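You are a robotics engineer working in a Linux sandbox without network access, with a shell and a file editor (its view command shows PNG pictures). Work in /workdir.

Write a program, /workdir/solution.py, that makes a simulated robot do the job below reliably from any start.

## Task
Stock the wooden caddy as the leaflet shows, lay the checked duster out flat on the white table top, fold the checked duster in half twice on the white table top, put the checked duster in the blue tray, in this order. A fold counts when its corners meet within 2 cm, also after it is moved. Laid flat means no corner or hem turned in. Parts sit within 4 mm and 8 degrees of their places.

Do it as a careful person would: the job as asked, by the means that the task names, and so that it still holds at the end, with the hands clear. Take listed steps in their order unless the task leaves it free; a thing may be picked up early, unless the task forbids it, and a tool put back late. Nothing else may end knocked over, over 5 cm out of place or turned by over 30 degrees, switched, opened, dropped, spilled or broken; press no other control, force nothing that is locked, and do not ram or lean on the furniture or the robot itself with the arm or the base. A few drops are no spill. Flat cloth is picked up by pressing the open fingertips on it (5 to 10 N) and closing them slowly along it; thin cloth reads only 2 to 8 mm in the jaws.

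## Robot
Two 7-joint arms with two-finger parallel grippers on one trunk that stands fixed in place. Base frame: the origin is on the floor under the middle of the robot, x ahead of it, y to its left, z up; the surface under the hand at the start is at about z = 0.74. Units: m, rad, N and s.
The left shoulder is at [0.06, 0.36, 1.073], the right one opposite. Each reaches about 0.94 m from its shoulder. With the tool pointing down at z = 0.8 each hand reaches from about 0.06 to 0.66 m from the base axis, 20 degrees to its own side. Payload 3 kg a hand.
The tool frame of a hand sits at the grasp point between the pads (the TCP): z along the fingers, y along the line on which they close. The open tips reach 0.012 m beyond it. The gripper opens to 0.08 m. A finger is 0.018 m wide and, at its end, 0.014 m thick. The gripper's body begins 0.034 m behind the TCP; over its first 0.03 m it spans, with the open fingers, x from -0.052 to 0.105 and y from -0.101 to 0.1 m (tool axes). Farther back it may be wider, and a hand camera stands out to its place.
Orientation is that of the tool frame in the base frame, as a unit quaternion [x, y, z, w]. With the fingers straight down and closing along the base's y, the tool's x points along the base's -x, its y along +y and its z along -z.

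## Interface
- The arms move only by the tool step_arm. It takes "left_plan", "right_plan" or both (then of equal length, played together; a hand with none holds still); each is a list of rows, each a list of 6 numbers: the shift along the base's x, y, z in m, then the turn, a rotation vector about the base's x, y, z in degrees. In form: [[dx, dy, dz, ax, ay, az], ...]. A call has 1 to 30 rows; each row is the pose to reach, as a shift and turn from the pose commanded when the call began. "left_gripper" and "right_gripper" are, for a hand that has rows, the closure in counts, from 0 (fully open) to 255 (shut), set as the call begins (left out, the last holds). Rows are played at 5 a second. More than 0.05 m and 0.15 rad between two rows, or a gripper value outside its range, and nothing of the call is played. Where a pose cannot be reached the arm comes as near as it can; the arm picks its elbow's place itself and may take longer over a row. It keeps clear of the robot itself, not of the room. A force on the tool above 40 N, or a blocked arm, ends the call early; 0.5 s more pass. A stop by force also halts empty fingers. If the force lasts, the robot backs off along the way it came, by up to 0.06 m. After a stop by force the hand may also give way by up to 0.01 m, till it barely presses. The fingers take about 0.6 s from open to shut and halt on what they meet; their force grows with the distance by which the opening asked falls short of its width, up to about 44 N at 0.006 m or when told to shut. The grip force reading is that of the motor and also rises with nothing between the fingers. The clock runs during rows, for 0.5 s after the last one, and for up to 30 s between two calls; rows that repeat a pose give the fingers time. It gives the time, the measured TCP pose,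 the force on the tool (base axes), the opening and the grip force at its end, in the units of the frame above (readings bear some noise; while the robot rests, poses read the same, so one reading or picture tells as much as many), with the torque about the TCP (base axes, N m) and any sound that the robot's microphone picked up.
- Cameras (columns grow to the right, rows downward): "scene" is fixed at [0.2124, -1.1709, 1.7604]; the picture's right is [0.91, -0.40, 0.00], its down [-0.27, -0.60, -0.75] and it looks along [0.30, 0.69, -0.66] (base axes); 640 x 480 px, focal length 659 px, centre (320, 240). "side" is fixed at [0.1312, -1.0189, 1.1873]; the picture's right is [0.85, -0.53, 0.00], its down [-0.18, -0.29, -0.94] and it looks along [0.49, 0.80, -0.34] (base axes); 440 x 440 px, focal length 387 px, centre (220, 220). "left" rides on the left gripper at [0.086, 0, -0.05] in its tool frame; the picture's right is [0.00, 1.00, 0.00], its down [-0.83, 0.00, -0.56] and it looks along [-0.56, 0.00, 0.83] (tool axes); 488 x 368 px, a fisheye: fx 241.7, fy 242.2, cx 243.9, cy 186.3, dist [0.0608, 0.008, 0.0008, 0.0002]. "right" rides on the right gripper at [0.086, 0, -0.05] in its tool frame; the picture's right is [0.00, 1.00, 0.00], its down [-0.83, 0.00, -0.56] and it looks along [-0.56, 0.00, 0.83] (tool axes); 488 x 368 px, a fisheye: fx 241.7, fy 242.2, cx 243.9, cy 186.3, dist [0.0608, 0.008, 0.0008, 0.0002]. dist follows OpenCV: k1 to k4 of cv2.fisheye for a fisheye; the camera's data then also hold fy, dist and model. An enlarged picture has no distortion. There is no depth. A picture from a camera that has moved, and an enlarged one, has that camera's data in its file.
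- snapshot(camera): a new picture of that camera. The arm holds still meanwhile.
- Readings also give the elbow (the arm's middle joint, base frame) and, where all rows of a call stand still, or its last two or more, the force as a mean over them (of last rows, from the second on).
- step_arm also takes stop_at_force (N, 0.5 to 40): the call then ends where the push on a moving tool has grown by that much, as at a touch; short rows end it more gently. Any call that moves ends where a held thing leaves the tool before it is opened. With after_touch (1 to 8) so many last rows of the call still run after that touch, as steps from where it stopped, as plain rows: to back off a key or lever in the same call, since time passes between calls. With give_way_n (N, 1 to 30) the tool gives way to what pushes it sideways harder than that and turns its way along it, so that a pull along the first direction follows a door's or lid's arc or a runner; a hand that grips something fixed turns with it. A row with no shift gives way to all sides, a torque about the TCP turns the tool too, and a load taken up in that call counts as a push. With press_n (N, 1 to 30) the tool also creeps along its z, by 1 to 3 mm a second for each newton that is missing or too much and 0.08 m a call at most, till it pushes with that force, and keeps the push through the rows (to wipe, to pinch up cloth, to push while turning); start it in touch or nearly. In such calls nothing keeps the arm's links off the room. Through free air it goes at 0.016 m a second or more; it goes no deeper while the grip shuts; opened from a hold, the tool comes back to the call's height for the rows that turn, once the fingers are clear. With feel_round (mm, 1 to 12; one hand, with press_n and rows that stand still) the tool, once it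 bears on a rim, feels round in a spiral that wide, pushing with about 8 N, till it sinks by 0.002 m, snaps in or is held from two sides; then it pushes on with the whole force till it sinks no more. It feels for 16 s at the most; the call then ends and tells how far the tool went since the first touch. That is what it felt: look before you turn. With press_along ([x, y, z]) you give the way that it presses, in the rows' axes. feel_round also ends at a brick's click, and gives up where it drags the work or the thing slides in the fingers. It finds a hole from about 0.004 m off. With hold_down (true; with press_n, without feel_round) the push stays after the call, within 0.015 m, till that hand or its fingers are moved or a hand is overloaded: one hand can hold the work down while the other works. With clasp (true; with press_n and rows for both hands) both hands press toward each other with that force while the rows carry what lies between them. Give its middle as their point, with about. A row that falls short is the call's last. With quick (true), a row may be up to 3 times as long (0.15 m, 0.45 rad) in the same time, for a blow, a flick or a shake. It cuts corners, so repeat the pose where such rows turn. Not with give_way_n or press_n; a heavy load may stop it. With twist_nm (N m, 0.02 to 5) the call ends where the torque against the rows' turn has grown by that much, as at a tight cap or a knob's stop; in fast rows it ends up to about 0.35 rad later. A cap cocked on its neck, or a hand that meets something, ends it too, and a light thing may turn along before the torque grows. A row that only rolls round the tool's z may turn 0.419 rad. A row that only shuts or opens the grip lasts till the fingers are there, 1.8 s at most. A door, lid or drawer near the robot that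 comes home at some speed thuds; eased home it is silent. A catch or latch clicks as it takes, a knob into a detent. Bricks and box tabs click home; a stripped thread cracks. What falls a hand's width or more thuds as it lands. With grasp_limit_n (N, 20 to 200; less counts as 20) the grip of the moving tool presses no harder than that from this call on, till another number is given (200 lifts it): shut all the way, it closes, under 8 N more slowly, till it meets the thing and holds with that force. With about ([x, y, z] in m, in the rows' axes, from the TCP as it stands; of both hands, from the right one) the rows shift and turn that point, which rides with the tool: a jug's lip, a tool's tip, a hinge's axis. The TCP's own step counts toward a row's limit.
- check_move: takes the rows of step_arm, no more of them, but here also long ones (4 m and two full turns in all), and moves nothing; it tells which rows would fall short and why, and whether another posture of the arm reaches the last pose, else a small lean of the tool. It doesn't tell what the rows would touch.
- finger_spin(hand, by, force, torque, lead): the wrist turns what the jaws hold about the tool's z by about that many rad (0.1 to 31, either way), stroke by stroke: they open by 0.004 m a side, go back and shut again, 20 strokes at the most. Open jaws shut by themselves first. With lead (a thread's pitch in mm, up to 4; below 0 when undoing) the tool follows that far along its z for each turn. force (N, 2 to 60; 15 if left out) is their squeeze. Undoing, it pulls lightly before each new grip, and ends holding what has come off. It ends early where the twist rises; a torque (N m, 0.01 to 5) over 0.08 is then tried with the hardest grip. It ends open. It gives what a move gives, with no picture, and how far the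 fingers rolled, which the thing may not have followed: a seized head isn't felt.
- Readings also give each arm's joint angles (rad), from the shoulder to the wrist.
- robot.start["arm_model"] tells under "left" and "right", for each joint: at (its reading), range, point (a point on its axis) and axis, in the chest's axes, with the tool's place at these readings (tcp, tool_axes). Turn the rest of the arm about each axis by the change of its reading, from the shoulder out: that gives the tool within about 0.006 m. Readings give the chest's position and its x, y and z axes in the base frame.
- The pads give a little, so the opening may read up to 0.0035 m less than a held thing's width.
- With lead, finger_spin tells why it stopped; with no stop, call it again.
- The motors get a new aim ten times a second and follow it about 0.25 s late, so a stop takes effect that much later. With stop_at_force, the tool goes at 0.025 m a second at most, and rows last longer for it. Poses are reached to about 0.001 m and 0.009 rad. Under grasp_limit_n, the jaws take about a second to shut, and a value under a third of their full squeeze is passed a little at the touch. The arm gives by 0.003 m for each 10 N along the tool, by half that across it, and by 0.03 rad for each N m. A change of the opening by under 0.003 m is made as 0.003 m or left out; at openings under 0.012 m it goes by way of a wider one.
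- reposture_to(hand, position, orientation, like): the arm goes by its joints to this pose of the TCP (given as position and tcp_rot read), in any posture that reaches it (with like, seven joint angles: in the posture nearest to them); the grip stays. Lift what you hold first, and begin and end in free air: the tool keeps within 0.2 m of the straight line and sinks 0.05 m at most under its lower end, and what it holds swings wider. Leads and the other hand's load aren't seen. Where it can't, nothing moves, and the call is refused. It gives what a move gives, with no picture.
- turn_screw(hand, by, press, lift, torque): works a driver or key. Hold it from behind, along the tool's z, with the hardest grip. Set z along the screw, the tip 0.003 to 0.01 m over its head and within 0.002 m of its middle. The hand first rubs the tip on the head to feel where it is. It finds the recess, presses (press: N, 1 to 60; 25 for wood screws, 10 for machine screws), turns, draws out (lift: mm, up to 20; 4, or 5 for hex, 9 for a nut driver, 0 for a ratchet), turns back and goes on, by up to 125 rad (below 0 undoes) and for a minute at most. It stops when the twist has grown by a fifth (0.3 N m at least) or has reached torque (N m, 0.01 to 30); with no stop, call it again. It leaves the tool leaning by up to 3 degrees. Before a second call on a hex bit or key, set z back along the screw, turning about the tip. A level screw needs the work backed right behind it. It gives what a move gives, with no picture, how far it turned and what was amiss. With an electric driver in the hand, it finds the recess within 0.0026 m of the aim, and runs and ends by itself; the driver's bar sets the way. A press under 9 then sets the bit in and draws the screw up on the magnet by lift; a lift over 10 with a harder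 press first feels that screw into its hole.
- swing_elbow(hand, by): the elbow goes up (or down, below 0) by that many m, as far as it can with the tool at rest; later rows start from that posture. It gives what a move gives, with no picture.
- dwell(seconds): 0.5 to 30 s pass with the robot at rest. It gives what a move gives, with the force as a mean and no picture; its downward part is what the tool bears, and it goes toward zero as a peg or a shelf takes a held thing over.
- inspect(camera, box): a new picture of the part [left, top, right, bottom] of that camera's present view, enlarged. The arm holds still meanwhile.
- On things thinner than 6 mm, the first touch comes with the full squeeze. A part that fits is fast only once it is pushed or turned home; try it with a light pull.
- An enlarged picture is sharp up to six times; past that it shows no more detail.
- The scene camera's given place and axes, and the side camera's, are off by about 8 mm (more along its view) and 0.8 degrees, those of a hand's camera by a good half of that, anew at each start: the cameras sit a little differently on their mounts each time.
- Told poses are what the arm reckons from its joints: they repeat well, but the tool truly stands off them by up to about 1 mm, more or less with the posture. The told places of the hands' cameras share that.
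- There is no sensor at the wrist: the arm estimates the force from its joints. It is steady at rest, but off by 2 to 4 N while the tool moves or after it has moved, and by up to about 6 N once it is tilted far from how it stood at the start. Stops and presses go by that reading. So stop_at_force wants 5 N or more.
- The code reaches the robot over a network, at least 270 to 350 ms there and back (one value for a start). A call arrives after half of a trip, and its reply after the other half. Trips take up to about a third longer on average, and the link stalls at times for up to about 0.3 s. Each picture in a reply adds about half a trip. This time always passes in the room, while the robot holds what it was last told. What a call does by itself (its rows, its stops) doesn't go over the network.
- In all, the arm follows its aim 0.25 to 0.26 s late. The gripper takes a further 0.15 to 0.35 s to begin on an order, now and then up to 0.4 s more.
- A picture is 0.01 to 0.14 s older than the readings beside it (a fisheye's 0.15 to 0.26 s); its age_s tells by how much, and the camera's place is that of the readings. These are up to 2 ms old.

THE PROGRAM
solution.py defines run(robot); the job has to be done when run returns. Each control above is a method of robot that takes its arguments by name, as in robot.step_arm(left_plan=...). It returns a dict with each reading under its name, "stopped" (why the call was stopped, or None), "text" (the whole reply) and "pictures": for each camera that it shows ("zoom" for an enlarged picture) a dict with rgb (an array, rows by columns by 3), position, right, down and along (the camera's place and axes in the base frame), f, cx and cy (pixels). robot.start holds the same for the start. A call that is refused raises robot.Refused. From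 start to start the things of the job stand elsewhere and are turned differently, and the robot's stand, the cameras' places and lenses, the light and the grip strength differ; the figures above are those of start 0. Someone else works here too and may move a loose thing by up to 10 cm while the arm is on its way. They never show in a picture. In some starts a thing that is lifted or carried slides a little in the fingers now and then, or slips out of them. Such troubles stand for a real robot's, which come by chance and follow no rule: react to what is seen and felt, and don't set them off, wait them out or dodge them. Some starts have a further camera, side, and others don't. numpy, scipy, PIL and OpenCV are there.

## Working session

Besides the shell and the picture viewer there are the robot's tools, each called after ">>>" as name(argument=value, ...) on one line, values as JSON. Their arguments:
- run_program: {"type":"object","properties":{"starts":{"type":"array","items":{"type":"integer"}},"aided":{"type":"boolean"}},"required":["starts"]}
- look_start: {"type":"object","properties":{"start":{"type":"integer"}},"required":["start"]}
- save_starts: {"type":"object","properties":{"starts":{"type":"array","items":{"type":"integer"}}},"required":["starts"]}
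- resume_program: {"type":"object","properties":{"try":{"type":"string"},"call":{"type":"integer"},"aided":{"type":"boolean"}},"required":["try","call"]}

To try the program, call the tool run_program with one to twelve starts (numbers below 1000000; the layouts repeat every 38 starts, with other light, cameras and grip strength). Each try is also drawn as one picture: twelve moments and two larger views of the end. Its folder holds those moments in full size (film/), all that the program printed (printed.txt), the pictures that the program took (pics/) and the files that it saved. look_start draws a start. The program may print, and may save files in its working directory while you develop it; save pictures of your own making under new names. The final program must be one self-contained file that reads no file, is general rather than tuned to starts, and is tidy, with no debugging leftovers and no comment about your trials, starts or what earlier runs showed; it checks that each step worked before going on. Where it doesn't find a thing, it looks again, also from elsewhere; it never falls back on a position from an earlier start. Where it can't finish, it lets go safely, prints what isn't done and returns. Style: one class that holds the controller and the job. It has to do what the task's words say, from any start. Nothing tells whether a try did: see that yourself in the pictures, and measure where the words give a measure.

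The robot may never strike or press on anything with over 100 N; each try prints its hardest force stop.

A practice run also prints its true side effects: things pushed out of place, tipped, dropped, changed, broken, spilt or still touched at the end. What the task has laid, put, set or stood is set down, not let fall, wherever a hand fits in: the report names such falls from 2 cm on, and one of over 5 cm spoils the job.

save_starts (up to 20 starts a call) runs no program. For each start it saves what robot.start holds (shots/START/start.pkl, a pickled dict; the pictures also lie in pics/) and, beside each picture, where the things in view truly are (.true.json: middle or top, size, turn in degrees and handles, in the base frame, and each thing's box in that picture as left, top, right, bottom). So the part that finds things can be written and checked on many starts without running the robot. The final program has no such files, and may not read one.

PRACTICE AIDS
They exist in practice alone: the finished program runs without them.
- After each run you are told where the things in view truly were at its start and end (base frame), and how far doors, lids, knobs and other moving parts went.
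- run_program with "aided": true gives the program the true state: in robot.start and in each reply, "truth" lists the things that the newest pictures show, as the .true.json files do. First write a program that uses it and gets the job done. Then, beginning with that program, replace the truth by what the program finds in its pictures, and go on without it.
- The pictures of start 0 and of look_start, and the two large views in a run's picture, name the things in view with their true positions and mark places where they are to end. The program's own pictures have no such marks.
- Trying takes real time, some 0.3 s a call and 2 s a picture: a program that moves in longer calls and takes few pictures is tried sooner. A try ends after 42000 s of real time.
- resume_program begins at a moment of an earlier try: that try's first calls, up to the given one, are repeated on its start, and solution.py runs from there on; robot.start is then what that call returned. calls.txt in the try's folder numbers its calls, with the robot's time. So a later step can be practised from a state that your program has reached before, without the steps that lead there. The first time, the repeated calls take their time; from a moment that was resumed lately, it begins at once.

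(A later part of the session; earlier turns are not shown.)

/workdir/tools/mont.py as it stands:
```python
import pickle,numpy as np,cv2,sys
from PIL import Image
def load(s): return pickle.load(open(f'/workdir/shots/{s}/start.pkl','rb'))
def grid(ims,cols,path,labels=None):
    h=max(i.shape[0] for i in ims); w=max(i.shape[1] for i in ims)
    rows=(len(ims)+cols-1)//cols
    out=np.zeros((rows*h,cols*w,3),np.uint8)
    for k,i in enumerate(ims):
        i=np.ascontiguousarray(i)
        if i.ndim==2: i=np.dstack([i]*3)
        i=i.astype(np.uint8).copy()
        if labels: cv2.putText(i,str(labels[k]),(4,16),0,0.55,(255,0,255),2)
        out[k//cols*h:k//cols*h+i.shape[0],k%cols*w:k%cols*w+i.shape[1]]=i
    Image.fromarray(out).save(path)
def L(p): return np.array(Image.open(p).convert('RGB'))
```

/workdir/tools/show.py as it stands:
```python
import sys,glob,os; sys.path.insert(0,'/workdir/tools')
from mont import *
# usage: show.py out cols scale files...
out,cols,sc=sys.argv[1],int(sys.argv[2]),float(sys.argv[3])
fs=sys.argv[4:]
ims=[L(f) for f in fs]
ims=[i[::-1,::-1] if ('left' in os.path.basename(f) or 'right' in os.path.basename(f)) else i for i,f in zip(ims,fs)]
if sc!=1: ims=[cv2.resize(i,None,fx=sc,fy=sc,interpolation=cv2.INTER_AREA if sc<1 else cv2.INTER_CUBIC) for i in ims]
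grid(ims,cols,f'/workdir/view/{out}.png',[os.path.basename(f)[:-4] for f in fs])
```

>>> run_program(starts=[1,4,7,8,14,21], aided=true)

```text
start 1: the program ran to its end; ended at 18 s after 16 calls; force stops 0; side effects: sk cloth is still touched; picture: runs/006_start1/film.png
truly, at the start (base frame, m): wooden caddy middle [0.748, 0.236, 0.78], turned 76.0 degrees; white sleeving spool middle [0.554, 0.506, 0.762], turned 127.0 degrees; red sleeving spool middle [0.744, 0.442, 0.762], turned -60.0 degrees; yellow sleeving spool middle [0.618, 0.288, 0.762], turned -131.0 degrees; green sleeving spool middle [0.652, 0.484, 0.762], turned 44.0 degrees; blue terminal pot middle [0.59, 0.214, 0.764], turned 10.0 degrees; red terminal pot middle [0.598, 0.036, 0.764], turned -86.0 degrees; yellow terminal pot middle [0.877, 0.49, 0.764], turned 155.0 degrees; amber tape roll middle [0.519, 0.108, 0.749], turned -40.0 degrees; amber tape roll middle [0.583, 0.406, 0.749], turned 106.0 degrees; amber tape roll middle [0.875, 0.399, 0.749], turned 94.0 degrees; checked duster middle [0.687, -0.141, 0.766], its own corners [[0.574, -0.076, 0.741], [0.688, -0.132, 0.741], [0.79, -0.191, 0.741], [0.66, -0.113, 0.805]], 17% lying open; white table top top [0.73, -0.124, 0.74], turned -100.0 degrees; tray top [0.639, -0.534, 0.744], turned -87.0 degrees
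truly, at the end (base frame, m): wooden caddy middle [0.748, 0.236, 0.78], turned 76.0 degrees; white sleeving spool middle [0.554, 0.506, 0.762], turned 127.0 degrees; red sleeving spool middle [0.744, 0.442, 0.762], turned -60.0 degrees; yellow sleeving spool middle [0.618, 0.288, 0.762], turned -131.0 degrees; green sleeving spool middle [0.652, 0.484, 0.762], turned 44.0 degrees; blue terminal pot middle [0.59, 0.214, 0.764], turned 10.0 degrees; red terminal pot middle [0.598, 0.036, 0.764], turned -86.0 degrees; yellow terminal pot middle [0.877, 0.49, 0.764], turned 155.0 degrees; amber tape roll middle [0.519, 0.108, 0.749], turned -40.0 degrees; amber tape roll middle [0.583, 0.406, 0.749], turned 106.0 degrees; amber tape roll middle [0.875, 0.399, 0.749], turned 94.0 degrees; checked duster middle [0.726, -0.14, 1.018], its own corners [[0.688, -0.118, 1.167], [0.72, -0.191, 0.938], [0.755, -0.164, 0.793], [0.728, -0.149, 0.921]], 10% lying open; white table top top [0.73, -0.124, 0.74], turned -100.0 degrees; tray top [0.639, -0.534, 0.744], turned -87.0 degrees
   1.9/    2  l p[0.4194, 0.3605, 1.0993] f[1.5, -0.6, -0.2] w0.0802 g0.1 r p[0.5877, -0.0834, 0.8798] f[0.7, 0.6, -0.5] w0.0802 g0.1 None
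   3.8/    7 down l p[0.4197, 0.3595, 1.1] f[-0.5, -0.2, -0.5] w0.0802 g0.0 r p[0.5866, -0.0829, 0.7575] f[-1.4, 0.9, 1.1] w0.0399 g0.1 None
   5.5/   17 press l p[0.4198, 0.3595, 1.1] f[0.0, -0.4, -0.4] w0.0802 g0.1 r p[0.5865, -0.0832, 0.7538] f[0.7, 0.5, 6.2] w0.0403 g0.2 None
   6.9/   26 shut l p[0.4199, 0.3595, 1.1] f[0.0, -0.3, -0.4] w0.0802 g0.0 r p[0.5877, -0.083, 0.7542] f[0.9, 2.4, 5.8] w0.0019 g27.4 None
  11.5/   52  l p[0.4199, 0.3002, 1.1194] f[-1.2, 1.0, 0.5] w0.0802 g0.1 r p[0.6785, -0.1419, 1.2462] f[0.0, 0.2, -1.0] w0.0019 g27.2 None
   duster {'centre': [0.703, -0.136, 1.037], 'corners': [[0.776, -0.094, 0.889], [0.723, -0.052, 0.923], [0.64, -0.132, 0.965], [0.7, -0.207, 1.106]], 'top_z': 1.256, 'own_corners': [[0.666, -0.119, 1.185], [0.697, -0.187, 0.956], [0.728, -0.151, 0.811], [0.699, -0.146, 0.94]], 'lies_open': 0.11}
hang 0.4341999999999999
  16.4/   74  l p[0.42, 0.3269, 1.111] f[-0.8, -0.7, -0.6] w0.0802 g0.0 r p[0.6996, -0.1419, 1.2281] f[0.4, -0.1, -2.0] w0.0019 g27.0 None
   duster {'centre': [0.72, -0.142, 1.018], 'corners': [[0.785, -0.105, 0.867], [0.738, -0.059, 0.903], [0.659, -0.153, 0.948], [0.717, -0.21, 1.09]], 'top_z': 1.238, 'own_corners': [[0.688, -0.119, 1.166], [0.712, -0.195, 0.939], [0.736, -0.164, 0.792], [0.717, -0.154, 0.922]], 'lies_open': 0.1}

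start 4: the program ran to its end; ended at 16 s after 15 calls; force stops 0; side effects: sk cloth is still touched; picture: runs/006_start4/film.png
truly, at the start (base frame, m): wooden caddy middle [0.71, 0.28, 0.78], turned -77.0 degrees; white sleeving spool middle [0.646, 0.46, 0.762], turned -78.0 degrees; red sleeving spool middle [0.581, 0.238, 0.762], turned 105.0 degrees; yellow sleeving spool middle [0.466, 0.167, 0.762], turned -119.0 degrees; green sleeving spool middle [0.636, 0.05, 0.762], turned 36.0 degrees; blue terminal pot middle [0.454, 0.331, 0.764], turned -94.0 degrees; red terminal pot middle [0.431, 0.261, 0.764], turned -105.0 degrees; yellow terminal pot middle [0.672, 0.54, 0.764], turned 45.0 degrees; amber tape roll middle [0.461, 0.46, 0.749], turned 32.0 degrees; amber tape roll middle [0.54, 0.341, 0.749], turned -106.0 degrees; amber tape roll middle [0.499, 0.553, 0.749], turned 45.0 degrees; checked duster middle [0.678, -0.125, 0.765], its own corners [[0.548, -0.074, 0.741], [0.634, -0.126, 0.741], [0.799, -0.21, 0.741], [0.631, -0.151, 0.779]], 19% lying open; white table top top [0.77, -0.078, 0.74], turned -88.0 degrees; tray top [0.744, -0.513, 0.744], turned -90.0 degrees
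truly, at the end (base frame, m): wooden caddy middle [0.71, 0.28, 0.78], turned -77.0 degrees; white sleeving spool middle [0.646, 0.46, 0.762], turned -78.0 degrees; red sleeving spool middle [0.581, 0.238, 0.762], turned 105.0 degrees; yellow sleeving spool middle [0.466, 0.167, 0.762], turned -119.0 degrees; green sleeving spool middle [0.636, 0.05, 0.762], turned 36.0 degrees; blue terminal pot middle [0.454, 0.331, 0.764], turned -94.0 degrees; red terminal pot middle [0.431, 0.261, 0.764], turned -105.0 degrees; yellow terminal pot middle [0.672, 0.54, 0.764], turned 45.0 degrees; amber tape roll middle [0.461, 0.46, 0.749], turned 32.0 degrees; amber tape roll middle [0.54, 0.341, 0.749], turned -106.0 degrees; amber tape roll middle [0.499, 0.553, 0.749], turned 45.0 degrees; checked duster middle [0.717, -0.137, 1.014], its own corners [[0.73, -0.168, 0.785], [0.674, -0.098, 0.847], [0.791, -0.14, 1.174], [0.76, -0.123, 1.017]], 10% lying open; white table top top [0.77, -0.078, 0.74], turned -88.0 degrees; tray top [0.744, -0.513, 0.744], turned -90.0 degrees
   1.8/    2  l p[0.4198, 0.3603, 1.1] f[-1.0, -1.1, 0.6] w0.0802 g0.1 r p[0.786, -0.2011, 0.8798] f[0.9, -1.6, -0.4] w0.0802 g0.0 None
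   3.8/    6 down l p[0.4198, 0.3603, 1.1] f[0.6, -1.0, 0.7] w0.0802 g0.1 r p[0.7881, -0.2017, 0.7575] f[0.5, 0.7, 2.9] w0.0399 g0.0 None
   5.4/   13 press l p[0.4197, 0.3603, 1.1001] f[0.6, -1.0, 0.8] w0.0802 g0.0 r p[0.7878, -0.201, 0.7558] f[-2.1, 0.2, 5.6] w0.0403 g0.2 None
   6.8/   20 shut l p[0.4196, 0.3603, 1.1001] f[0.6, -1.0, 0.8] w0.0802 g0.1 r p[0.788, -0.2011, 0.756] f[0.0, 0.0, 5.9] w0.0027 g36.8 None
  10.5/   43  l p[0.4207, 0.3151, 1.1142] f[1.1, -2.4, 1.3] w0.0802 g0.2 r p[0.7053, -0.144, 1.16] f[0.3, 0.0, 0.5] w0.0027 g37.1 stopped in row 13 (left hand): the arm was blocked (forearm on something outside); the commanded pose is now the measured one
   duster {'centre': [0.678, -0.144, 0.966], 'corners': [[0.752, -0.151, 1.126], [0.724, -0.096, 1.111], [0.599, -0.123, 0.81], [0.668, -0.212, 0.774]], 'top_z': 1.165, 'own_corners': [[0.696, -0.175, 0.741], [0.629, -0.094, 0.801], [0.752, -0.151, 1.126], [0.713, -0.136, 0.967]], 'lies_open': 0.09}
hang 0.41899999999999993
  14.4/   63  l p[0.4193, 0.341, 1.1062] f[0.0, -0.9, 0.9] w0.0802 g0.0 r p[0.744, -0.1326, 1.2111] f[0.1, 0.1, 1.1] w0.0027 g37.0 None
   duster {'centre': [0.716, -0.137, 1.014], 'corners': [[0.791, -0.14, 1.174], [0.762, -0.084, 1.161], [0.632, -0.118, 0.858], [0.711, -0.217, 0.824]], 'top_z': 1.213, 'own_corners': [[0.727, -0.169, 0.785], [0.669, -0.099, 0.847], [0.791, -0.14, 1.174], [0.762, -0.121, 1.018]], 'lies_open': 0.1}

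start 7: the program ran to its end; ended at 20 s after 15 calls; force stops 0; side effects: sk cloth is still touched; picture: runs/006_start7/film.png
truly, at the start (base frame, m): wooden caddy middle [0.658, 0.233, 0.78], turned -88.0 degrees; white sleeving spool middle [0.446, 0.36, 0.762], turned -26.0 degrees; red sleeving spool middle [0.519, 0.507, 0.762], turned -55.0 degrees; yellow sleeving spool middle [0.618, 0.416, 0.762], turned -67.0 degrees; green sleeving spool middle [0.533, 0.19, 0.762], turned -51.0 degrees; blue terminal pot middle [0.461, -0.034, 0.764], turned -15.0 degrees; red terminal pot middle [0.422, 0.135, 0.764], turned 44.0 degrees; yellow terminal pot middle [0.766, 0.27, 0.764], turned 89.0 degrees; amber tape roll middle [0.43, 0.451, 0.749], turned -128.0 degrees; amber tape roll middle [0.43, 0.243, 0.749], turned -121.0 degrees; amber tape roll middle [0.622, 0.499, 0.749], turned 105.0 degrees; checked duster middle [0.657, -0.17, 0.767], its own corners [[0.571, -0.063, 0.747], [0.622, -0.144, 0.741], [0.764, -0.259, 0.741], [0.597, -0.243, 0.741]], 19% lying open; white table top top [0.709, -0.137, 0.74], turned -92.0 degrees; tray top [0.552, -0.502, 0.744], turned -106.0 degrees
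truly, at the end (base frame, m): wooden caddy middle [0.658, 0.233, 0.78], turned -88.0 degrees; white sleeving spool middle [0.446, 0.36, 0.762], turned -26.0 degrees; red sleeving spool middle [0.519, 0.507, 0.762], turned -55.0 degrees; yellow sleeving spool middle [0.618, 0.416, 0.762], turned -67.0 degrees; green sleeving spool middle [0.533, 0.19, 0.762], turned -51.0 degrees; blue terminal pot middle [0.461, -0.034, 0.764], turned -15.0 degrees; red terminal pot middle [0.422, 0.135, 0.764], turned 44.0 degrees; yellow terminal pot middle [0.766, 0.27, 0.764], turned 89.0 degrees; amber tape roll middle [0.43, 0.451, 0.749], turned -128.0 degrees; amber tape roll middle [0.43, 0.243, 0.749], turned -121.0 degrees; amber tape roll middle [0.622, 0.499, 0.749], turned 105.0 degrees; checked duster middle [0.716, -0.17, 1.021], its own corners [[0.783, -0.156, 0.791], [0.685, -0.152, 0.865], [0.782, -0.172, 1.151], [0.672, -0.196, 1.0]], 9% lying open; white table top top [0.709, -0.137, 0.74], turned -92.0 degrees; tray top [0.552, -0.502, 0.744], turned -106.0 degrees
   2.5/    3  l p[0.42, 0.3599, 1.1001] f[1.1, -2.0, -0.7] w0.0801 g0.0 r p[0.7524, -0.2499, 0.8796] f[-0.8, 0.5, -1.2] w0.0801 g0.1 None
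   4.5/    8 down l p[0.4198, 0.36, 1.1001] f[0.3, -2.5, -1.4] w0.0801 g0.0 r p[0.7535, -0.2484, 0.759] f[-1.5, 0.9, -0.8] w0.0399 g0.0 None
   6.1/   16 press l p[0.4199, 0.36, 1.1001] f[0.4, -2.4, -1.4] w0.0801 g0.0 r p[0.7532, -0.2488, 0.7556] f[-2.2, 0.7, 6.4] w0.0403 g0.3 None
   7.8/   24 shut l p[0.4199, 0.36, 1.1001] f[0.4, -2.3, -1.3] w0.0801 g0.1 r p[0.7533, -0.249, 0.7557] f[-3.1, 0.8, 6.0] w0.0018 g32.4 None
  14.4/   55  l p[0.421, 0.3146, 1.1134] f[1.3, -1.1, -2.8] w0.0801 g0.1 r p[0.6878, -0.178, 1.1961] f[0.5, 1.1, -0.9] w0.0018 g31.6 stopped in row 14 (left hand): the arm was blocked (forearm on something outside); the commanded pose is now the measured one
   duster {'centre': [0.656, -0.175, 0.988], 'corners': [[0.703, -0.208, 1.166], [0.699, -0.136, 0.793], [0.578, -0.147, 0.842], [0.618, -0.226, 0.948]], 'top_z': 1.189, 'own_corners': [[0.719, -0.164, 0.757], [0.62, -0.155, 0.833], [0.724, -0.175, 1.118], [0.611, -0.203, 0.968]], 'lies_open': 0.09}
hang 0.43909999999999993
  18.5/   75  l p[0.4202, 0.3468, 1.1041] f[0.3, -1.7, 0.2] w0.0801 g0.1 r p[0.7439, -0.1739, 1.2284] f[-0.6, 2.4, -1.7] w0.0018 g32.0 None
   duster {'centre': [0.718, -0.17, 1.021], 'corners': [[0.785, -0.175, 0.83], [0.764, -0.124, 0.814], [0.647, -0.144, 0.872], [0.681, -0.22, 0.98]], 'top_z': 1.222, 'own_corners': [[0.79, -0.155, 0.792], [0.689, -0.152, 0.865], [0.781, -0.172, 1.152], [0.675, -0.196, 1.0]], 'lies_open': 0.09}

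start 8: the program ran to its end; ended at 19 s after 16 calls; force stops 0; side effects: sk cloth is still touched; picture: runs/006_start8/film.png
truly, at the start (base frame, m): wooden caddy middle [0.833, 0.377, 0.78], turned -88.0 degrees; white sleeving spool middle [0.665, 0.324, 0.762], turned 6.0 degrees; red sleeving spool middle [0.596, 0.502, 0.762], turned 113.0 degrees; yellow sleeving spool middle [0.744, 0.133, 0.762], turned -32.0 degrees; green sleeving spool middle [0.582, 0.264, 0.762], turned -50.0 degrees; blue terminal pot middle [0.689, 0.522, 0.764], turned 171.0 degrees; red terminal pot middle [0.553, 0.357, 0.764], turned -72.0 degrees; yellow terminal pot middle [0.795, 0.557, 0.764], turned -36.0 degrees; amber tape roll middle [0.605, 0.587, 0.749], turned -20.0 degrees; amber tape roll middle [0.71, 0.441, 0.749], turned -99.0 degrees; amber tape roll middle [0.703, 0.595, 0.749], turned 70.0 degrees; checked duster middle [0.68, -0.085, 0.766], its own corners [[0.563, -0.041, 0.744], [0.648, -0.094, 0.741], [0.797, -0.149, 0.741], [0.618, -0.128, 0.755]], 18% lying open; white table top top [0.829, -0.048, 0.74], turned -93.0 degrees; tray top [0.767, -0.503, 0.744], turned -75.0 degrees
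truly, at the end (base frame, m): wooden caddy middle [0.833, 0.377, 0.78], turned -88.0 degrees; white sleeving spool middle [0.665, 0.324, 0.762], turned 6.0 degrees; red sleeving spool middle [0.596, 0.502, 0.762], turned 113.0 degrees; yellow sleeving spool middle [0.744, 0.133, 0.762], turned -32.0 degrees; green sleeving spool middle [0.582, 0.264, 0.762], turned -50.0 degrees; blue terminal pot middle [0.689, 0.522, 0.764], turned 171.0 degrees; red terminal pot middle [0.553, 0.357, 0.764], turned -72.0 degrees; yellow terminal pot middle [0.795, 0.557, 0.764], turned -36.0 degrees; amber tape roll middle [0.605, 0.587, 0.749], turned -20.0 degrees; amber tape roll middle [0.71, 0.441, 0.749], turned -99.0 degrees; amber tape roll middle [0.703, 0.595, 0.749], turned 70.0 degrees; checked duster middle [0.659, -0.08, 1.018], its own corners [[0.676, -0.108, 0.783], [0.673, -0.048, 0.854], [0.71, -0.083, 1.201], [0.71, -0.13, 1.031]], 9% lying open; white table top top [0.829, -0.048, 0.74], turned -93.0 degrees; tray top [0.767, -0.503, 0.744], turned -75.0 degrees
   2.0/    2  l p[0.4198, 0.3605, 1.1005] f[-1.0, -0.5, -0.1] w0.08 g0.0 r p[0.7836, -0.1422, 0.88] f[0.8, -0.2, 0.0] w0.08 g0.1 None
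   4.2/    6 down l p[0.4203, 0.3605, 1.1005] f[-0.1, 0.5, 0.4] w0.08 g0.1 r p[0.7838, -0.1415, 0.7562] f[0.5, -0.6, -1.0] w0.04 g0.0 None
   5.8/   13 press l p[0.42, 0.3606, 1.1006] f[-0.5, 0.7, 0.4] w0.08 g0.0 r p[0.7852, -0.141, 0.7551] f[-0.8, 0.4, 6.4] w0.04 g0.1 None
   7.4/   21 shut l p[0.42, 0.3605, 1.1005] f[-0.4, 0.8, 0.6] w0.08 g0.1 r p[0.7857, -0.1412, 0.7553] f[-0.7, -0.8, 7.3] w0.0035 g31.3 None
  12.0/   43  l p[0.42, 0.2995, 1.1196] f[0.0, -1.8, -0.5] w0.08 g0.0 r p[0.6784, -0.0857, 1.2448] f[0.0, 1.0, -0.3] w0.0035 g30.7 None
   duster {'centre': [0.648, -0.078, 1.038], 'corners': [[0.706, -0.081, 1.22], [0.622, -0.002, 0.879], [0.587, -0.072, 1.04], [0.661, -0.142, 1.039]], 'top_z': 1.249, 'own_corners': [[0.649, -0.099, 0.802], [0.656, -0.047, 0.873], [0.706, -0.081, 1.22], [0.701, -0.129, 1.048]], 'lies_open': 0.08}
hang 0.44279999999999986
  16.9/   67  l p[0.4203, 0.3194, 1.1135] f[-0.2, -1.1, -1.0] w0.08 g0.0 r p[0.6812, -0.0851, 1.225] f[0.9, -0.4, -1.1] w0.0035 g31.0 None
   duster {'centre': [0.651, -0.081, 1.018], 'corners': [[0.71, -0.081, 1.201], [0.631, -0.003, 0.859], [0.591, -0.078, 1.02], [0.668, -0.143, 1.02]], 'top_z': 1.23, 'own_corners': [[0.653, -0.115, 0.783], [0.665, -0.048, 0.854], [0.71, -0.081, 1.201], [0.705, -0.123, 1.029]], 'lies_open': 0.08}

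start 14: the program ran to its end; ended at 21 s after 16 calls; force stops 0; side effects: none; picture: runs/006_start14/film.png
truly, at the start (base frame, m): wooden caddy middle [0.781, 0.224, 0.78], turned -101.0 degrees; white sleeving spool middle [0.574, 0.294, 0.762], turned -117.0 degrees; red sleeving spool middle [0.468, 0.152, 0.762], turned 75.0 degrees; yellow sleeving spool middle [0.578, 0.055, 0.762], turned 77.0 degrees; green sleeving spool middle [0.53, 0.412, 0.762], turned -64.0 degrees; blue terminal pot middle [0.558, 0.143, 0.764], turned -159.0 degrees; red terminal pot middle [0.531, -0.019, 0.764], turned -60.0 degrees; yellow terminal pot middle [0.878, 0.414, 0.764], turned -123.0 degrees; amber tape roll middle [0.605, 0.484, 0.749], turned 124.0 degrees; amber tape roll middle [0.661, 0.338, 0.749], turned -13.0 degrees; amber tape roll middle [0.769, 0.417, 0.749], turned 35.0 degrees; checked duster middle [0.631, -0.223, 0.764], its own corners [[0.521, -0.155, 0.747], [0.616, -0.206, 0.741], [0.76, -0.275, 0.744], [0.588, -0.316, 0.741]], 20% lying open; white table top top [0.693, -0.188, 0.74], turned -103.0 degrees; tray top [0.563, -0.63, 0.744], turned -94.0 degrees
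truly, at the end (base frame, m): wooden caddy middle [0.781, 0.224, 0.78], turned -101.0 degrees; white sleeving spool middle [0.574, 0.294, 0.762], turned -117.0 degrees; red sleeving spool middle [0.468, 0.152, 0.762], turned 75.0 degrees; yellow sleeving spool middle [0.578, 0.055, 0.762], turned 77.0 degrees; green sleeving spool middle [0.53, 0.412, 0.762], turned -64.0 degrees; blue terminal pot middle [0.558, 0.143, 0.764], turned -159.0 degrees; red terminal pot middle [0.531, -0.019, 0.764], turned -60.0 degrees; yellow terminal pot middle [0.878, 0.414, 0.764], turned -123.0 degrees; amber tape roll middle [0.605, 0.484, 0.749], turned 124.0 degrees; amber tape roll middle [0.661, 0.338, 0.749], turned -13.0 degrees; amber tape roll middle [0.769, 0.417, 0.749], turned 35.0 degrees; checked duster middle [0.635, -0.224, 0.762], its own corners [[0.521, -0.155, 0.747], [0.616, -0.206, 0.741], [0.774, -0.27, 0.741], [0.606, -0.327, 0.741]], 20% lying open; white table top top [0.693, -0.188, 0.74], turned -103.0 degrees; tray top [0.563, -0.63, 0.744], turned -94.0 degrees
   2.8/    2  l p[0.4197, 0.3595, 1.0999] f[-0.6, 0.7, -0.3] w0.0799 g0.1 r p[0.7465, -0.2691, 0.8812] f[-1.7, 0.0, -0.2] w0.0799 g0.1 None
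   5.5/   11 down l p[0.4197, 0.3596, 1.0999] f[-1.8, -0.8, 0.4] w0.0799 g0.1 r p[0.7455, -0.27, 0.7563] f[-1.0, 0.9, 1.0] w0.0401 g0.1 None
   7.0/   18 press l p[0.4195, 0.3597, 1.0999] f[-1.7, -0.8, 0.4] w0.0799 g0.1 r p[0.7466, -0.2698, 0.7542] f[-2.3, 0.7, 7.7] w0.0401 g1.0 None
   8.5/   24 shut l p[0.4196, 0.3596, 1.0999] f[-1.8, -0.8, 0.5] w0.0799 g0.1 r p[0.7463, -0.2713, 0.7547] f[-0.5, -0.4, 6.3] w0.0 g27.7 None
  13.1/   35  l p[0.4203, 0.3001, 1.1201] f[-0.4, -0.3, -0.8] w0.0799 g0.1 r p[0.679, -0.2211, 1.2465] f[0.9, 0.2, -0.1] w0.0 g27.6 None
   duster {'centre': [0.635, -0.224, 0.762], 'corners': [[0.764, -0.3, 0.743], [0.637, -0.155, 0.766], [0.521, -0.155, 0.747], [0.606, -0.327, 0.741]], 'top_z': 0.811, 'own_corners': [[0.521, -0.155, 0.747], [0.616, -0.206, 0.741], [0.774, -0.27, 0.741], [0.606, -0.327, 0.741]], 'lies_open': 0.2}
hang 0.5055
  19.1/   45  l p[0.4202, 0.3396, 1.1066] f[0.1, 0.1, 0.4] w0.0799 g0.1 r p[0.7013, -0.223, 1.2077] f[0.0, 0.0, 0.0] w0.0 g27.6 None
   duster {'centre': [0.635, -0.224, 0.762], 'corners': [[0.764, -0.3, 0.743], [0.637, -0.155, 0.766], [0.521, -0.155, 0.747], [0.606, -0.327, 0.741]], 'top_z': 0.811, 'own_corners': [[0.521, -0.155, 0.747], [0.616, -0.206, 0.741], [0.774, -0.27, 0.741], [0.606, -0.327, 0.741]], 'lies_open': 0.2}

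start 21: the program ran to its end; ended at 19 s after 16 calls; force stops 0; side effects: sk cloth is still touched; picture: runs/006_start21/film.png
truly, at the start (base frame, m): wooden caddy middle [0.695, 0.33, 0.78], turned 84.0 degrees; white sleeving spool middle [0.477, 0.39, 0.762], turned -118.0 degrees; red sleeving spool middle [0.714, 0.501, 0.762], turned -87.0 degrees; yellow sleeving spool middle [0.486, 0.148, 0.762], turned 51.0 degrees; green sleeving spool middle [0.605, 0.6, 0.762], turned -114.0 degrees; blue terminal pot middle [0.511, 0.268, 0.764], turned -28.0 degrees; red terminal pot middle [0.576, 0.328, 0.764], turned -178.0 degrees; yellow terminal pot middle [0.684, 0.598, 0.764], turned 148.0 degrees; amber tape roll middle [0.505, 0.606, 0.749], turned 68.0 degrees; amber tape roll middle [0.576, 0.474, 0.749], turned -96.0 degrees; amber tape roll middle [0.489, 0.483, 0.749], turned -113.0 degrees; checked duster middle [0.625, -0.117, 0.766], its own corners [[0.573, -0.009, 0.746], [0.63, -0.099, 0.741], [0.699, -0.173, 0.741], [0.544, -0.129, 0.741]], 18% lying open; white table top top [0.744, -0.028, 0.74], turned -93.0 degrees; tray top [0.694, -0.379, 0.744], turned -115.0 degrees
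truly, at the end (base frame, m): wooden caddy middle [0.695, 0.33, 0.78], turned 84.0 degrees; white sleeving spool middle [0.477, 0.39, 0.762], turned -118.0 degrees; red sleeving spool middle [0.714, 0.501, 0.762], turned -87.0 degrees; yellow sleeving spool middle [0.486, 0.148, 0.762], turned 51.0 degrees; green sleeving spool middle [0.605, 0.6, 0.762], turned -114.0 degrees; blue terminal pot middle [0.511, 0.268, 0.764], turned -28.0 degrees; red terminal pot middle [0.576, 0.328, 0.764], turned -178.0 degrees; yellow terminal pot middle [0.684, 0.598, 0.764], turned 148.0 degrees; amber tape roll middle [0.505, 0.606, 0.749], turned 68.0 degrees; amber tape roll middle [0.576, 0.474, 0.749], turned -96.0 degrees; amber tape roll middle [0.489, 0.483, 0.749], turned -113.0 degrees; checked duster middle [0.688, -0.128, 0.967], its own corners [[0.662, -0.117, 1.195], [0.651, -0.127, 0.927], [0.659, -0.146, 0.741], [0.756, -0.081, 0.85]], 9% lying open; white table top top [0.744, -0.028, 0.74], turned -93.0 degrees; tray top [0.694, -0.379, 0.744], turned -115.0 degrees
   2.6/    3  l p[0.4198, 0.3601, 1.0997] f[0.7, 0.3, -3.9] w0.0801 g0.1 r p[0.5795, -0.0221, 0.8795] f[0.7, 0.7, 0.0] w0.0801 g0.0 None
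   4.5/    7 down l p[0.4196, 0.3602, 1.0997] f[-1.1, 0.8, -2.6] w0.0801 g0.0 r p[0.5791, -0.0229, 0.7581] f[-1.0, 0.8, 1.0] w0.0399 g0.0 None
   6.0/   14 press l p[0.4198, 0.3601, 1.0997] f[-0.5, 0.7, -2.9] w0.0801 g0.1 r p[0.58, -0.0229, 0.754] f[-0.9, 0.8, 4.6] w0.0403 g0.1 None
   7.4/   20 shut l p[0.4198, 0.3602, 1.0997] f[-0.4, 0.7, -2.7] w0.0801 g0.0 r p[0.58, -0.0227, 0.7541] f[-0.6, 0.8, 5.1] w0.0018 g22.9 None
  11.9/   45  l p[0.4198, 0.2996, 1.12] f[-1.6, -0.4, -2.5] w0.0801 g0.0 r p[0.6793, -0.1172, 1.2469] f[-0.5, 0.5, -0.4] w0.0018 g23.1 None
   duster {'centre': [0.7, -0.128, 1.006], 'corners': [[0.753, -0.053, 0.95], [0.68, -0.076, 0.962], [0.66, -0.156, 0.831], [0.728, -0.22, 0.833]], 'top_z': 1.256, 'own_corners': [[0.668, -0.117, 1.234], [0.66, -0.113, 0.965], [0.671, -0.161, 0.767], [0.743, -0.071, 0.889]], 'lies_open': 0.09}
hang 0.4798999999999999
  17.6/   72  l p[0.4201, 0.3271, 1.112] f[-0.3, -0.5, -2.2] w0.0801 g0.0 r p[0.6734, -0.1167, 1.2081] f[-0.1, 0.5, 0.6] w0.0018 g23.4 None
   duster {'centre': [0.686, -0.129, 0.967], 'corners': [[0.758, -0.09, 0.849], [0.731, -0.055, 0.913], [0.622, -0.121, 0.775], [0.664, -0.218, 0.786]], 'top_z': 1.217, 'own_corners': [[0.662, -0.117, 1.195], [0.649, -0.125, 0.927], [0.659, -0.146, 0.741], [0.758, -0.09, 0.849]], 'lies_open': 0.09}
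```

```bash
cd /workdir; ls runs/006_start1/pics | grep png | tr '\n' ' '; tail -3 runs/006_start1/calls.txt; f=""; for s in 1 8 21; do d=runs/006_start$s/pics; f="$f $(ls $d/*_right.png | sed -n '2,3p') $(ls $d/*_left.png | tail -1) $(ls $d/*_side.png | sed -n 2p)"; done; python3 tools/show.py a 4 1 $f; for s in 1 4 7 8 14 21; do stat -c '%y' runs/006_start$s/pics/000_left.png runs/006_start$s/printed.txt; done
```

```text
000_left.png 000_right.png 000_scene.png 000_side.png 002_right.png 007_right.png 010_scene.png 011_side.png 012_right.png 013_left.png 016_scene.png 017_side.png 018_right.png 14 16.7 s snapshot
15 17.2 s snapshot
16 17.7 s snapshot
1970-01-01 00:00:00.000000000 +0000
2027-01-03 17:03:47.423953405 +0000
1970-01-01 00:00:00.000000000 +0000
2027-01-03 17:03:36.950126855 +0000
1970-01-01 00:00:00.000000000 +0000
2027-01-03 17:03:49.635953305 +0000
1970-01-01 00:00:00.000000000 +0000
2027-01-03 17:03:40.995953693 +0000
1970-01-01 00:00:00.000000000 +0000
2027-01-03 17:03:17.667954741 +0000
1970-01-01 00:00:00.000000000 +0000
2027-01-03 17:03:45.403953495 +0000
```

View /workdir/view/a.png

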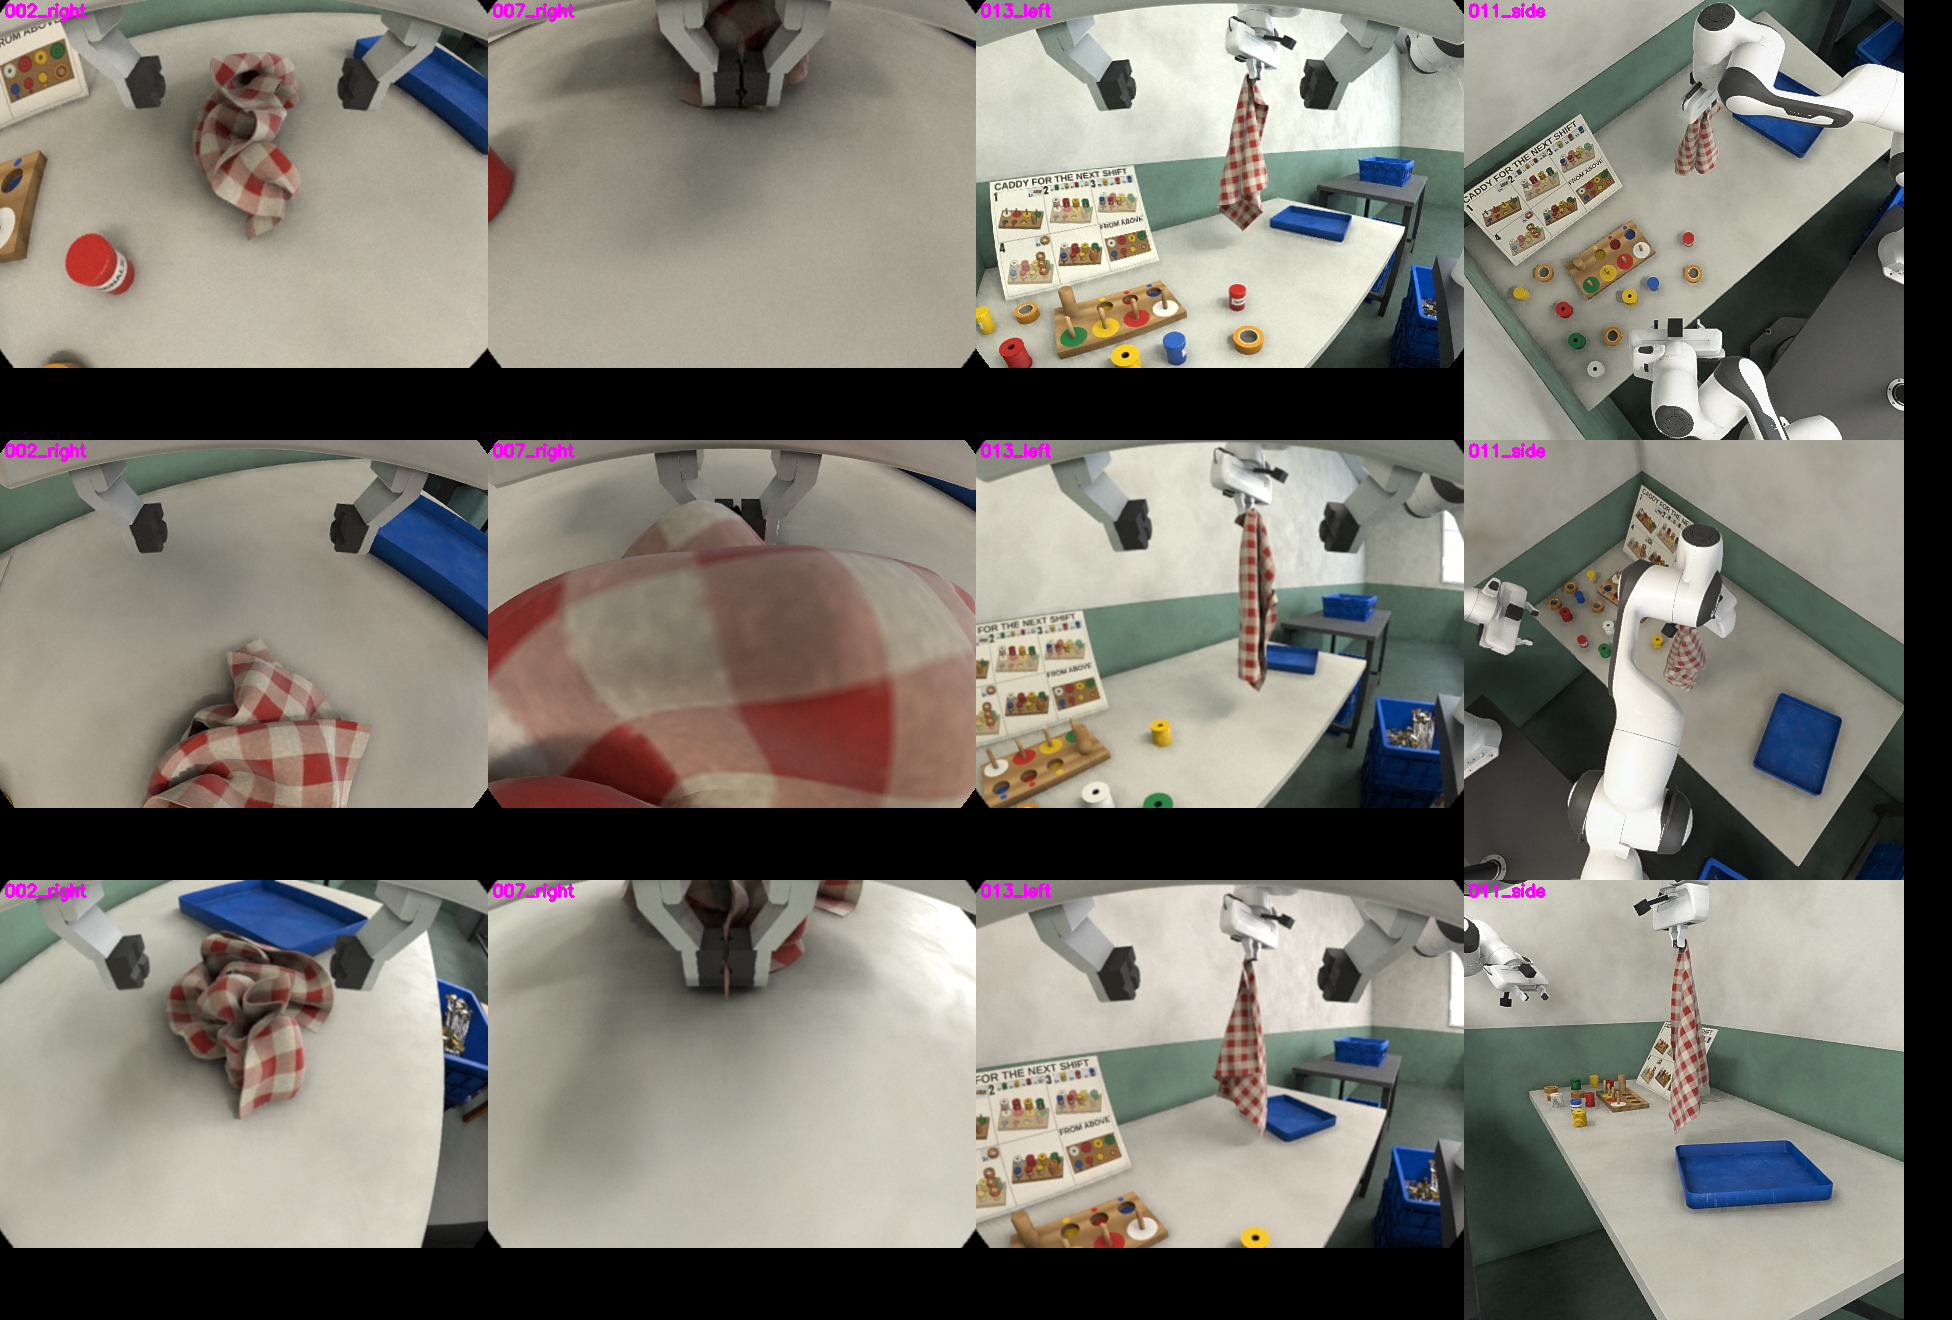

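```bash
cd /workdir; cat > tools/truth.py <<'E'
import json,pickle,numpy as np
def load(s): return pickle.load(open(f'/workdir/shots/{s}/start.pkl','rb'))
def things(s):
    T={}
    for c in load(s)['pictures']:
        for t in json.load(open(f'/workdir/shots/{s}/pics/000_{c}.true.json'))['things']:
            T[(t['name'],tuple(t.get('centre',t.get('top'))))]=t
    return list(T.values())
def get(T,n):
    r=[t for t in T if t['name']==n]; return r[0] if r else None
def tframe(T):
    t=get(T,'white table top'); a=np.radians(t['yaw']+90)
    R=np.array([[np.cos(a),-np.sin(a),0],[np.sin(a),np.cos(a),0],[0,0,1]])
    return np.array([*t['top'][:2],0]),R
E
python3 - <<'E'
import sys; sys.path.insert(0,'tools')
from truth import *
import cv2
from PIL import Image
obs={1:(506,45),4:(426,16),7:(393,77),8:(587,103),2:(608,93),6:(571,39),3:(564,80)}
A=np.zeros((3,3));b=np.zeros(3);L=[]
for s,(u,v) in obs.items():
    p=load(s)['pictures']['scene'];o,R=tframe(things(s))
    d=p['along']+(u-p['cx'])/p['f']*p['right']+(v-p['cy'])/p['f']*p['down'];d/=np.linalg.norm(d)
    c=R.T@(p['position']-o);d=R.T@d;M=np.eye(3)-np.outer(d,d);A+=M;b+=M@c;L.append((M,c))
x=np.linalg.solve(A,b);print('wall corner in table frame',x,[round(np.linalg.norm(M@(x-c)),3) for M,c in L])
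for s in range(38):
    T=things(s);o,R=tframe(T);f=lambda p:np.round((R.T@(np.array([*p[:2],0])-o))[:2],2)
    l=get(T,'caddy leaflet');P=[t for t in T if any(w in t['name'] for w in ('spool','pot','roll'))]
    Q=np.array([f(t['centre']) for t in P]); far=[(t['name'][:10],round(np.hypot(t['centre'][0]-.06,t['centre'][1]-.36),3),f(t['centre']).tolist()) for t in P if np.hypot(t['centre'][0]-.06,t['centre'][1]-.36)>0.80]
    print(s,'L',f([.06,.36]),'cad',f(get(T,'wooden caddy')['centre']),'leaf',(f(l['centre']),l['yaw']-get(T,'white table top')['yaw']) if l else '','ymax',Q[:,1].max(),far)
# plan views
ims=[]
for s in range(38):
    T=things(s);im=np.full((300,240,3),255,np.uint8);S=170
    px=lambda p:(int(120-p[1]*S*0.68*1.0),int(230-p[0]*S*0.68*1.0))
    px=lambda p:(int(190-p[1]*185),int(235-p[0]*185)); im=np.full((250,380,3),255,np.uint8)
    def rect(c,sz,yaw,col):
        a=np.radians(yaw);u=np.array([np.cos(a),np.sin(a)]);v=np.array([-u[1],u[0]])
        cv2.polylines(im,[np.array([px(np.array(c[:2])+i*u*sz[0]/2+j*v*sz[1]/2) for i,j in((1,1),(1,-1),(-1,-1),(-1,1))])],True,col,1)
    t=get(T,'white table top');rect(t['top'],t['size'],t['yaw'],(0,0,0))
    t=get(T,'tray');rect(t['top'],t['size'],t['yaw'],(0,0,255))
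    t=get(T,'wooden caddy');rect(t['centre'],t['size'],t['yaw'],(160,90,0))
    t=get(T,'caddy leaflet')
    if t: rect(t['centre'],t['size'],t['yaw'],(120,120,120))
    for y in(.36,-.36): cv2.circle(im,px((.06,y)),int(.8*185),(0,180,0),1);cv2.circle(im,px((.06,y)),3,(0,180,0),-1)
    for t in T:
        if any(w in t['name'] for w in ('spool','pot','roll')): cv2.circle(im,px(t['centre']),4,(200,0,200),1)
    cv2.circle(im,px(get(T,'checked duster')['centre']),6,(255,0,0),-1)
    ims.append(im)
from mont import grid
grid(ims,6,'view/a.png',list(range(38)))
E
```

```text
wall corner in table frame [0.374939   0.70799367 0.99722434] [np.float64(0.05), np.float64(0.019), np.float64(0.039), np.float64(0.112), np.float64(0.019), np.float64(0.046), np.float64(0.012)]
0 L [-0.65  0.48] cad [-0.05  0.32] leaf (array([0.21, 0.38]), -1.0) ymax 0.61 []
1 L [-0.74  0.36] cad [-0.04  0.36] leaf  ymax 0.63 [('yellow ter', np.float64(0.827), [0.04, 0.63]), ('amber tape', np.float64(0.816), [0.05, 0.54])]
2 L [-0.66  0.39] cad [-0.05  0.41] leaf  ymax 0.62 []
3 L [-0.71  0.48] cad [-0.    0.37] leaf  ymax 0.62 []
4 L [-0.69  0.46] cad [-0.05  0.36] leaf  ymax 0.64 []
5 L [-0.6   0.44] cad [-0.06  0.39] leaf  ymax 0.65 []
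6 L [-0.75  0.38] cad [-0.    0.41] leaf  ymax 0.65 [('amber tape', np.float64(0.814), [0.03, 0.62])]
7 L [-0.67  0.47] cad [-0.06  0.37] leaf  ymax 0.64 []
8 L [-0.79  0.37] cad [-0.02  0.42] leaf  ymax 0.64 []
9 L [-0.72  0.23] cad [-0.05  0.41] leaf  ymax 0.66 [('green slee', np.float64(0.819), [-0.03, 0.66])]
10 L [-0.94  0.38] cad [-0.04  0.41] leaf  ymax 0.62 [('amber tape', np.float64(0.85), [-0.1, 0.2]), ('amber tape', np.float64(0.863), [-0.11, 0.62])]
11 L [-0.79  0.4 ] cad [-0.05  0.4 ] leaf  ymax 0.64 [('yellow ter', np.float64(0.892), [0.08, 0.59])]
12 L [-0.72  0.37] cad [-0.01  0.34] leaf  ymax 0.64 []
13 L [-0.59  0.41] cad [0.01 0.39] leaf  ymax 0.63 []
14 L [-0.74  0.39] cad [-0.01  0.42] leaf  ymax 0.63 [('yellow ter', np.float64(0.82), [0.04, 0.63])]
15 L [-0.76  0.36] cad [-0.04  0.32] leaf  ymax 0.62 [('yellow ter', np.float64(0.817), [0.03, 0.59])]
16 L [-0.71  0.38] cad [-0.05  0.42] leaf  ymax 0.65 []
17 L [-0.65  0.45] cad [-0.02  0.35] leaf  ymax 0.56 []
18 L [-0.58  0.37] cad [-0.07  0.28] leaf (array([0.19, 0.38]), -6.0) ymax 0.62 []
19 L [-0.61  0.46] cad [-0.05  0.27] leaf  ymax 0.61 []
20 L [-0.59  0.42] cad [-0.04  0.36] leaf  ymax 0.63 []
21 L [-0.7   0.35] cad [-0.07  0.35] leaf  ymax 0.62 []
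22 L [-0.75  0.38] cad [0.01 0.4 ] leaf  ymax 0.64 []
23 L [-0.64  0.44] cad [-0.    0.34] leaf (array([0.21, 0.32]), 3.0) ymax 0.63 []
24 L [-0.69  0.41] cad [0.01 0.42] leaf  ymax 0.63 []
25 L [-0.76  0.34] cad [-0.06  0.45] leaf  ymax 0.62 [('blue termi', np.float64(0.822), [0.06, 0.36])]
26 L [-0.68  0.1 ] cad [0.02 0.39] leaf  ymax 0.62 [('yellow ter', np.float64(0.835), [0.01, 0.58])]
27 L [-0.62  0.23] cad [-0.04  0.41] leaf  ymax 0.64 []
28 L [-0.77  0.41] cad [-0.02  0.34] leaf  ymax 0.63 []
29 L [-0.64  0.49] cad [-0.03  0.3 ] leaf (array([0.21, 0.42]), -1.0) ymax 0.64 []
30 L [-0.72  0.47] cad [-0.05  0.41] leaf (array([0.21, 0.45]), -2.0) ymax 0.59 []
31 L [-0.64  0.44] cad [-0.03  0.35] leaf (array([0.22, 0.34]), 4.0) ymax 0.64 []
32 L [-0.66  0.4 ] cad [-0.07  0.45] leaf  ymax 0.64 []
33 L [-0.77  0.43] cad [-0.03  0.29] leaf  ymax 0.63 []
34 L [-0.56  0.37] cad [-0.02  0.39] leaf  ymax 0.6 []
35 L [-0.61  0.44] cad [-0.04  0.3 ] leaf (array([0.19, 0.4 ]), 9.0) ymax 0.66 []
36 L [-0.55  0.3 ] cad [-0.05  0.43] leaf  ymax 0.61 []
37 L [-0.72  0.48] cad [0.   0.26] leaf (array([0.21, 0.4 ]), 6.0) ymax 0.64 []
```

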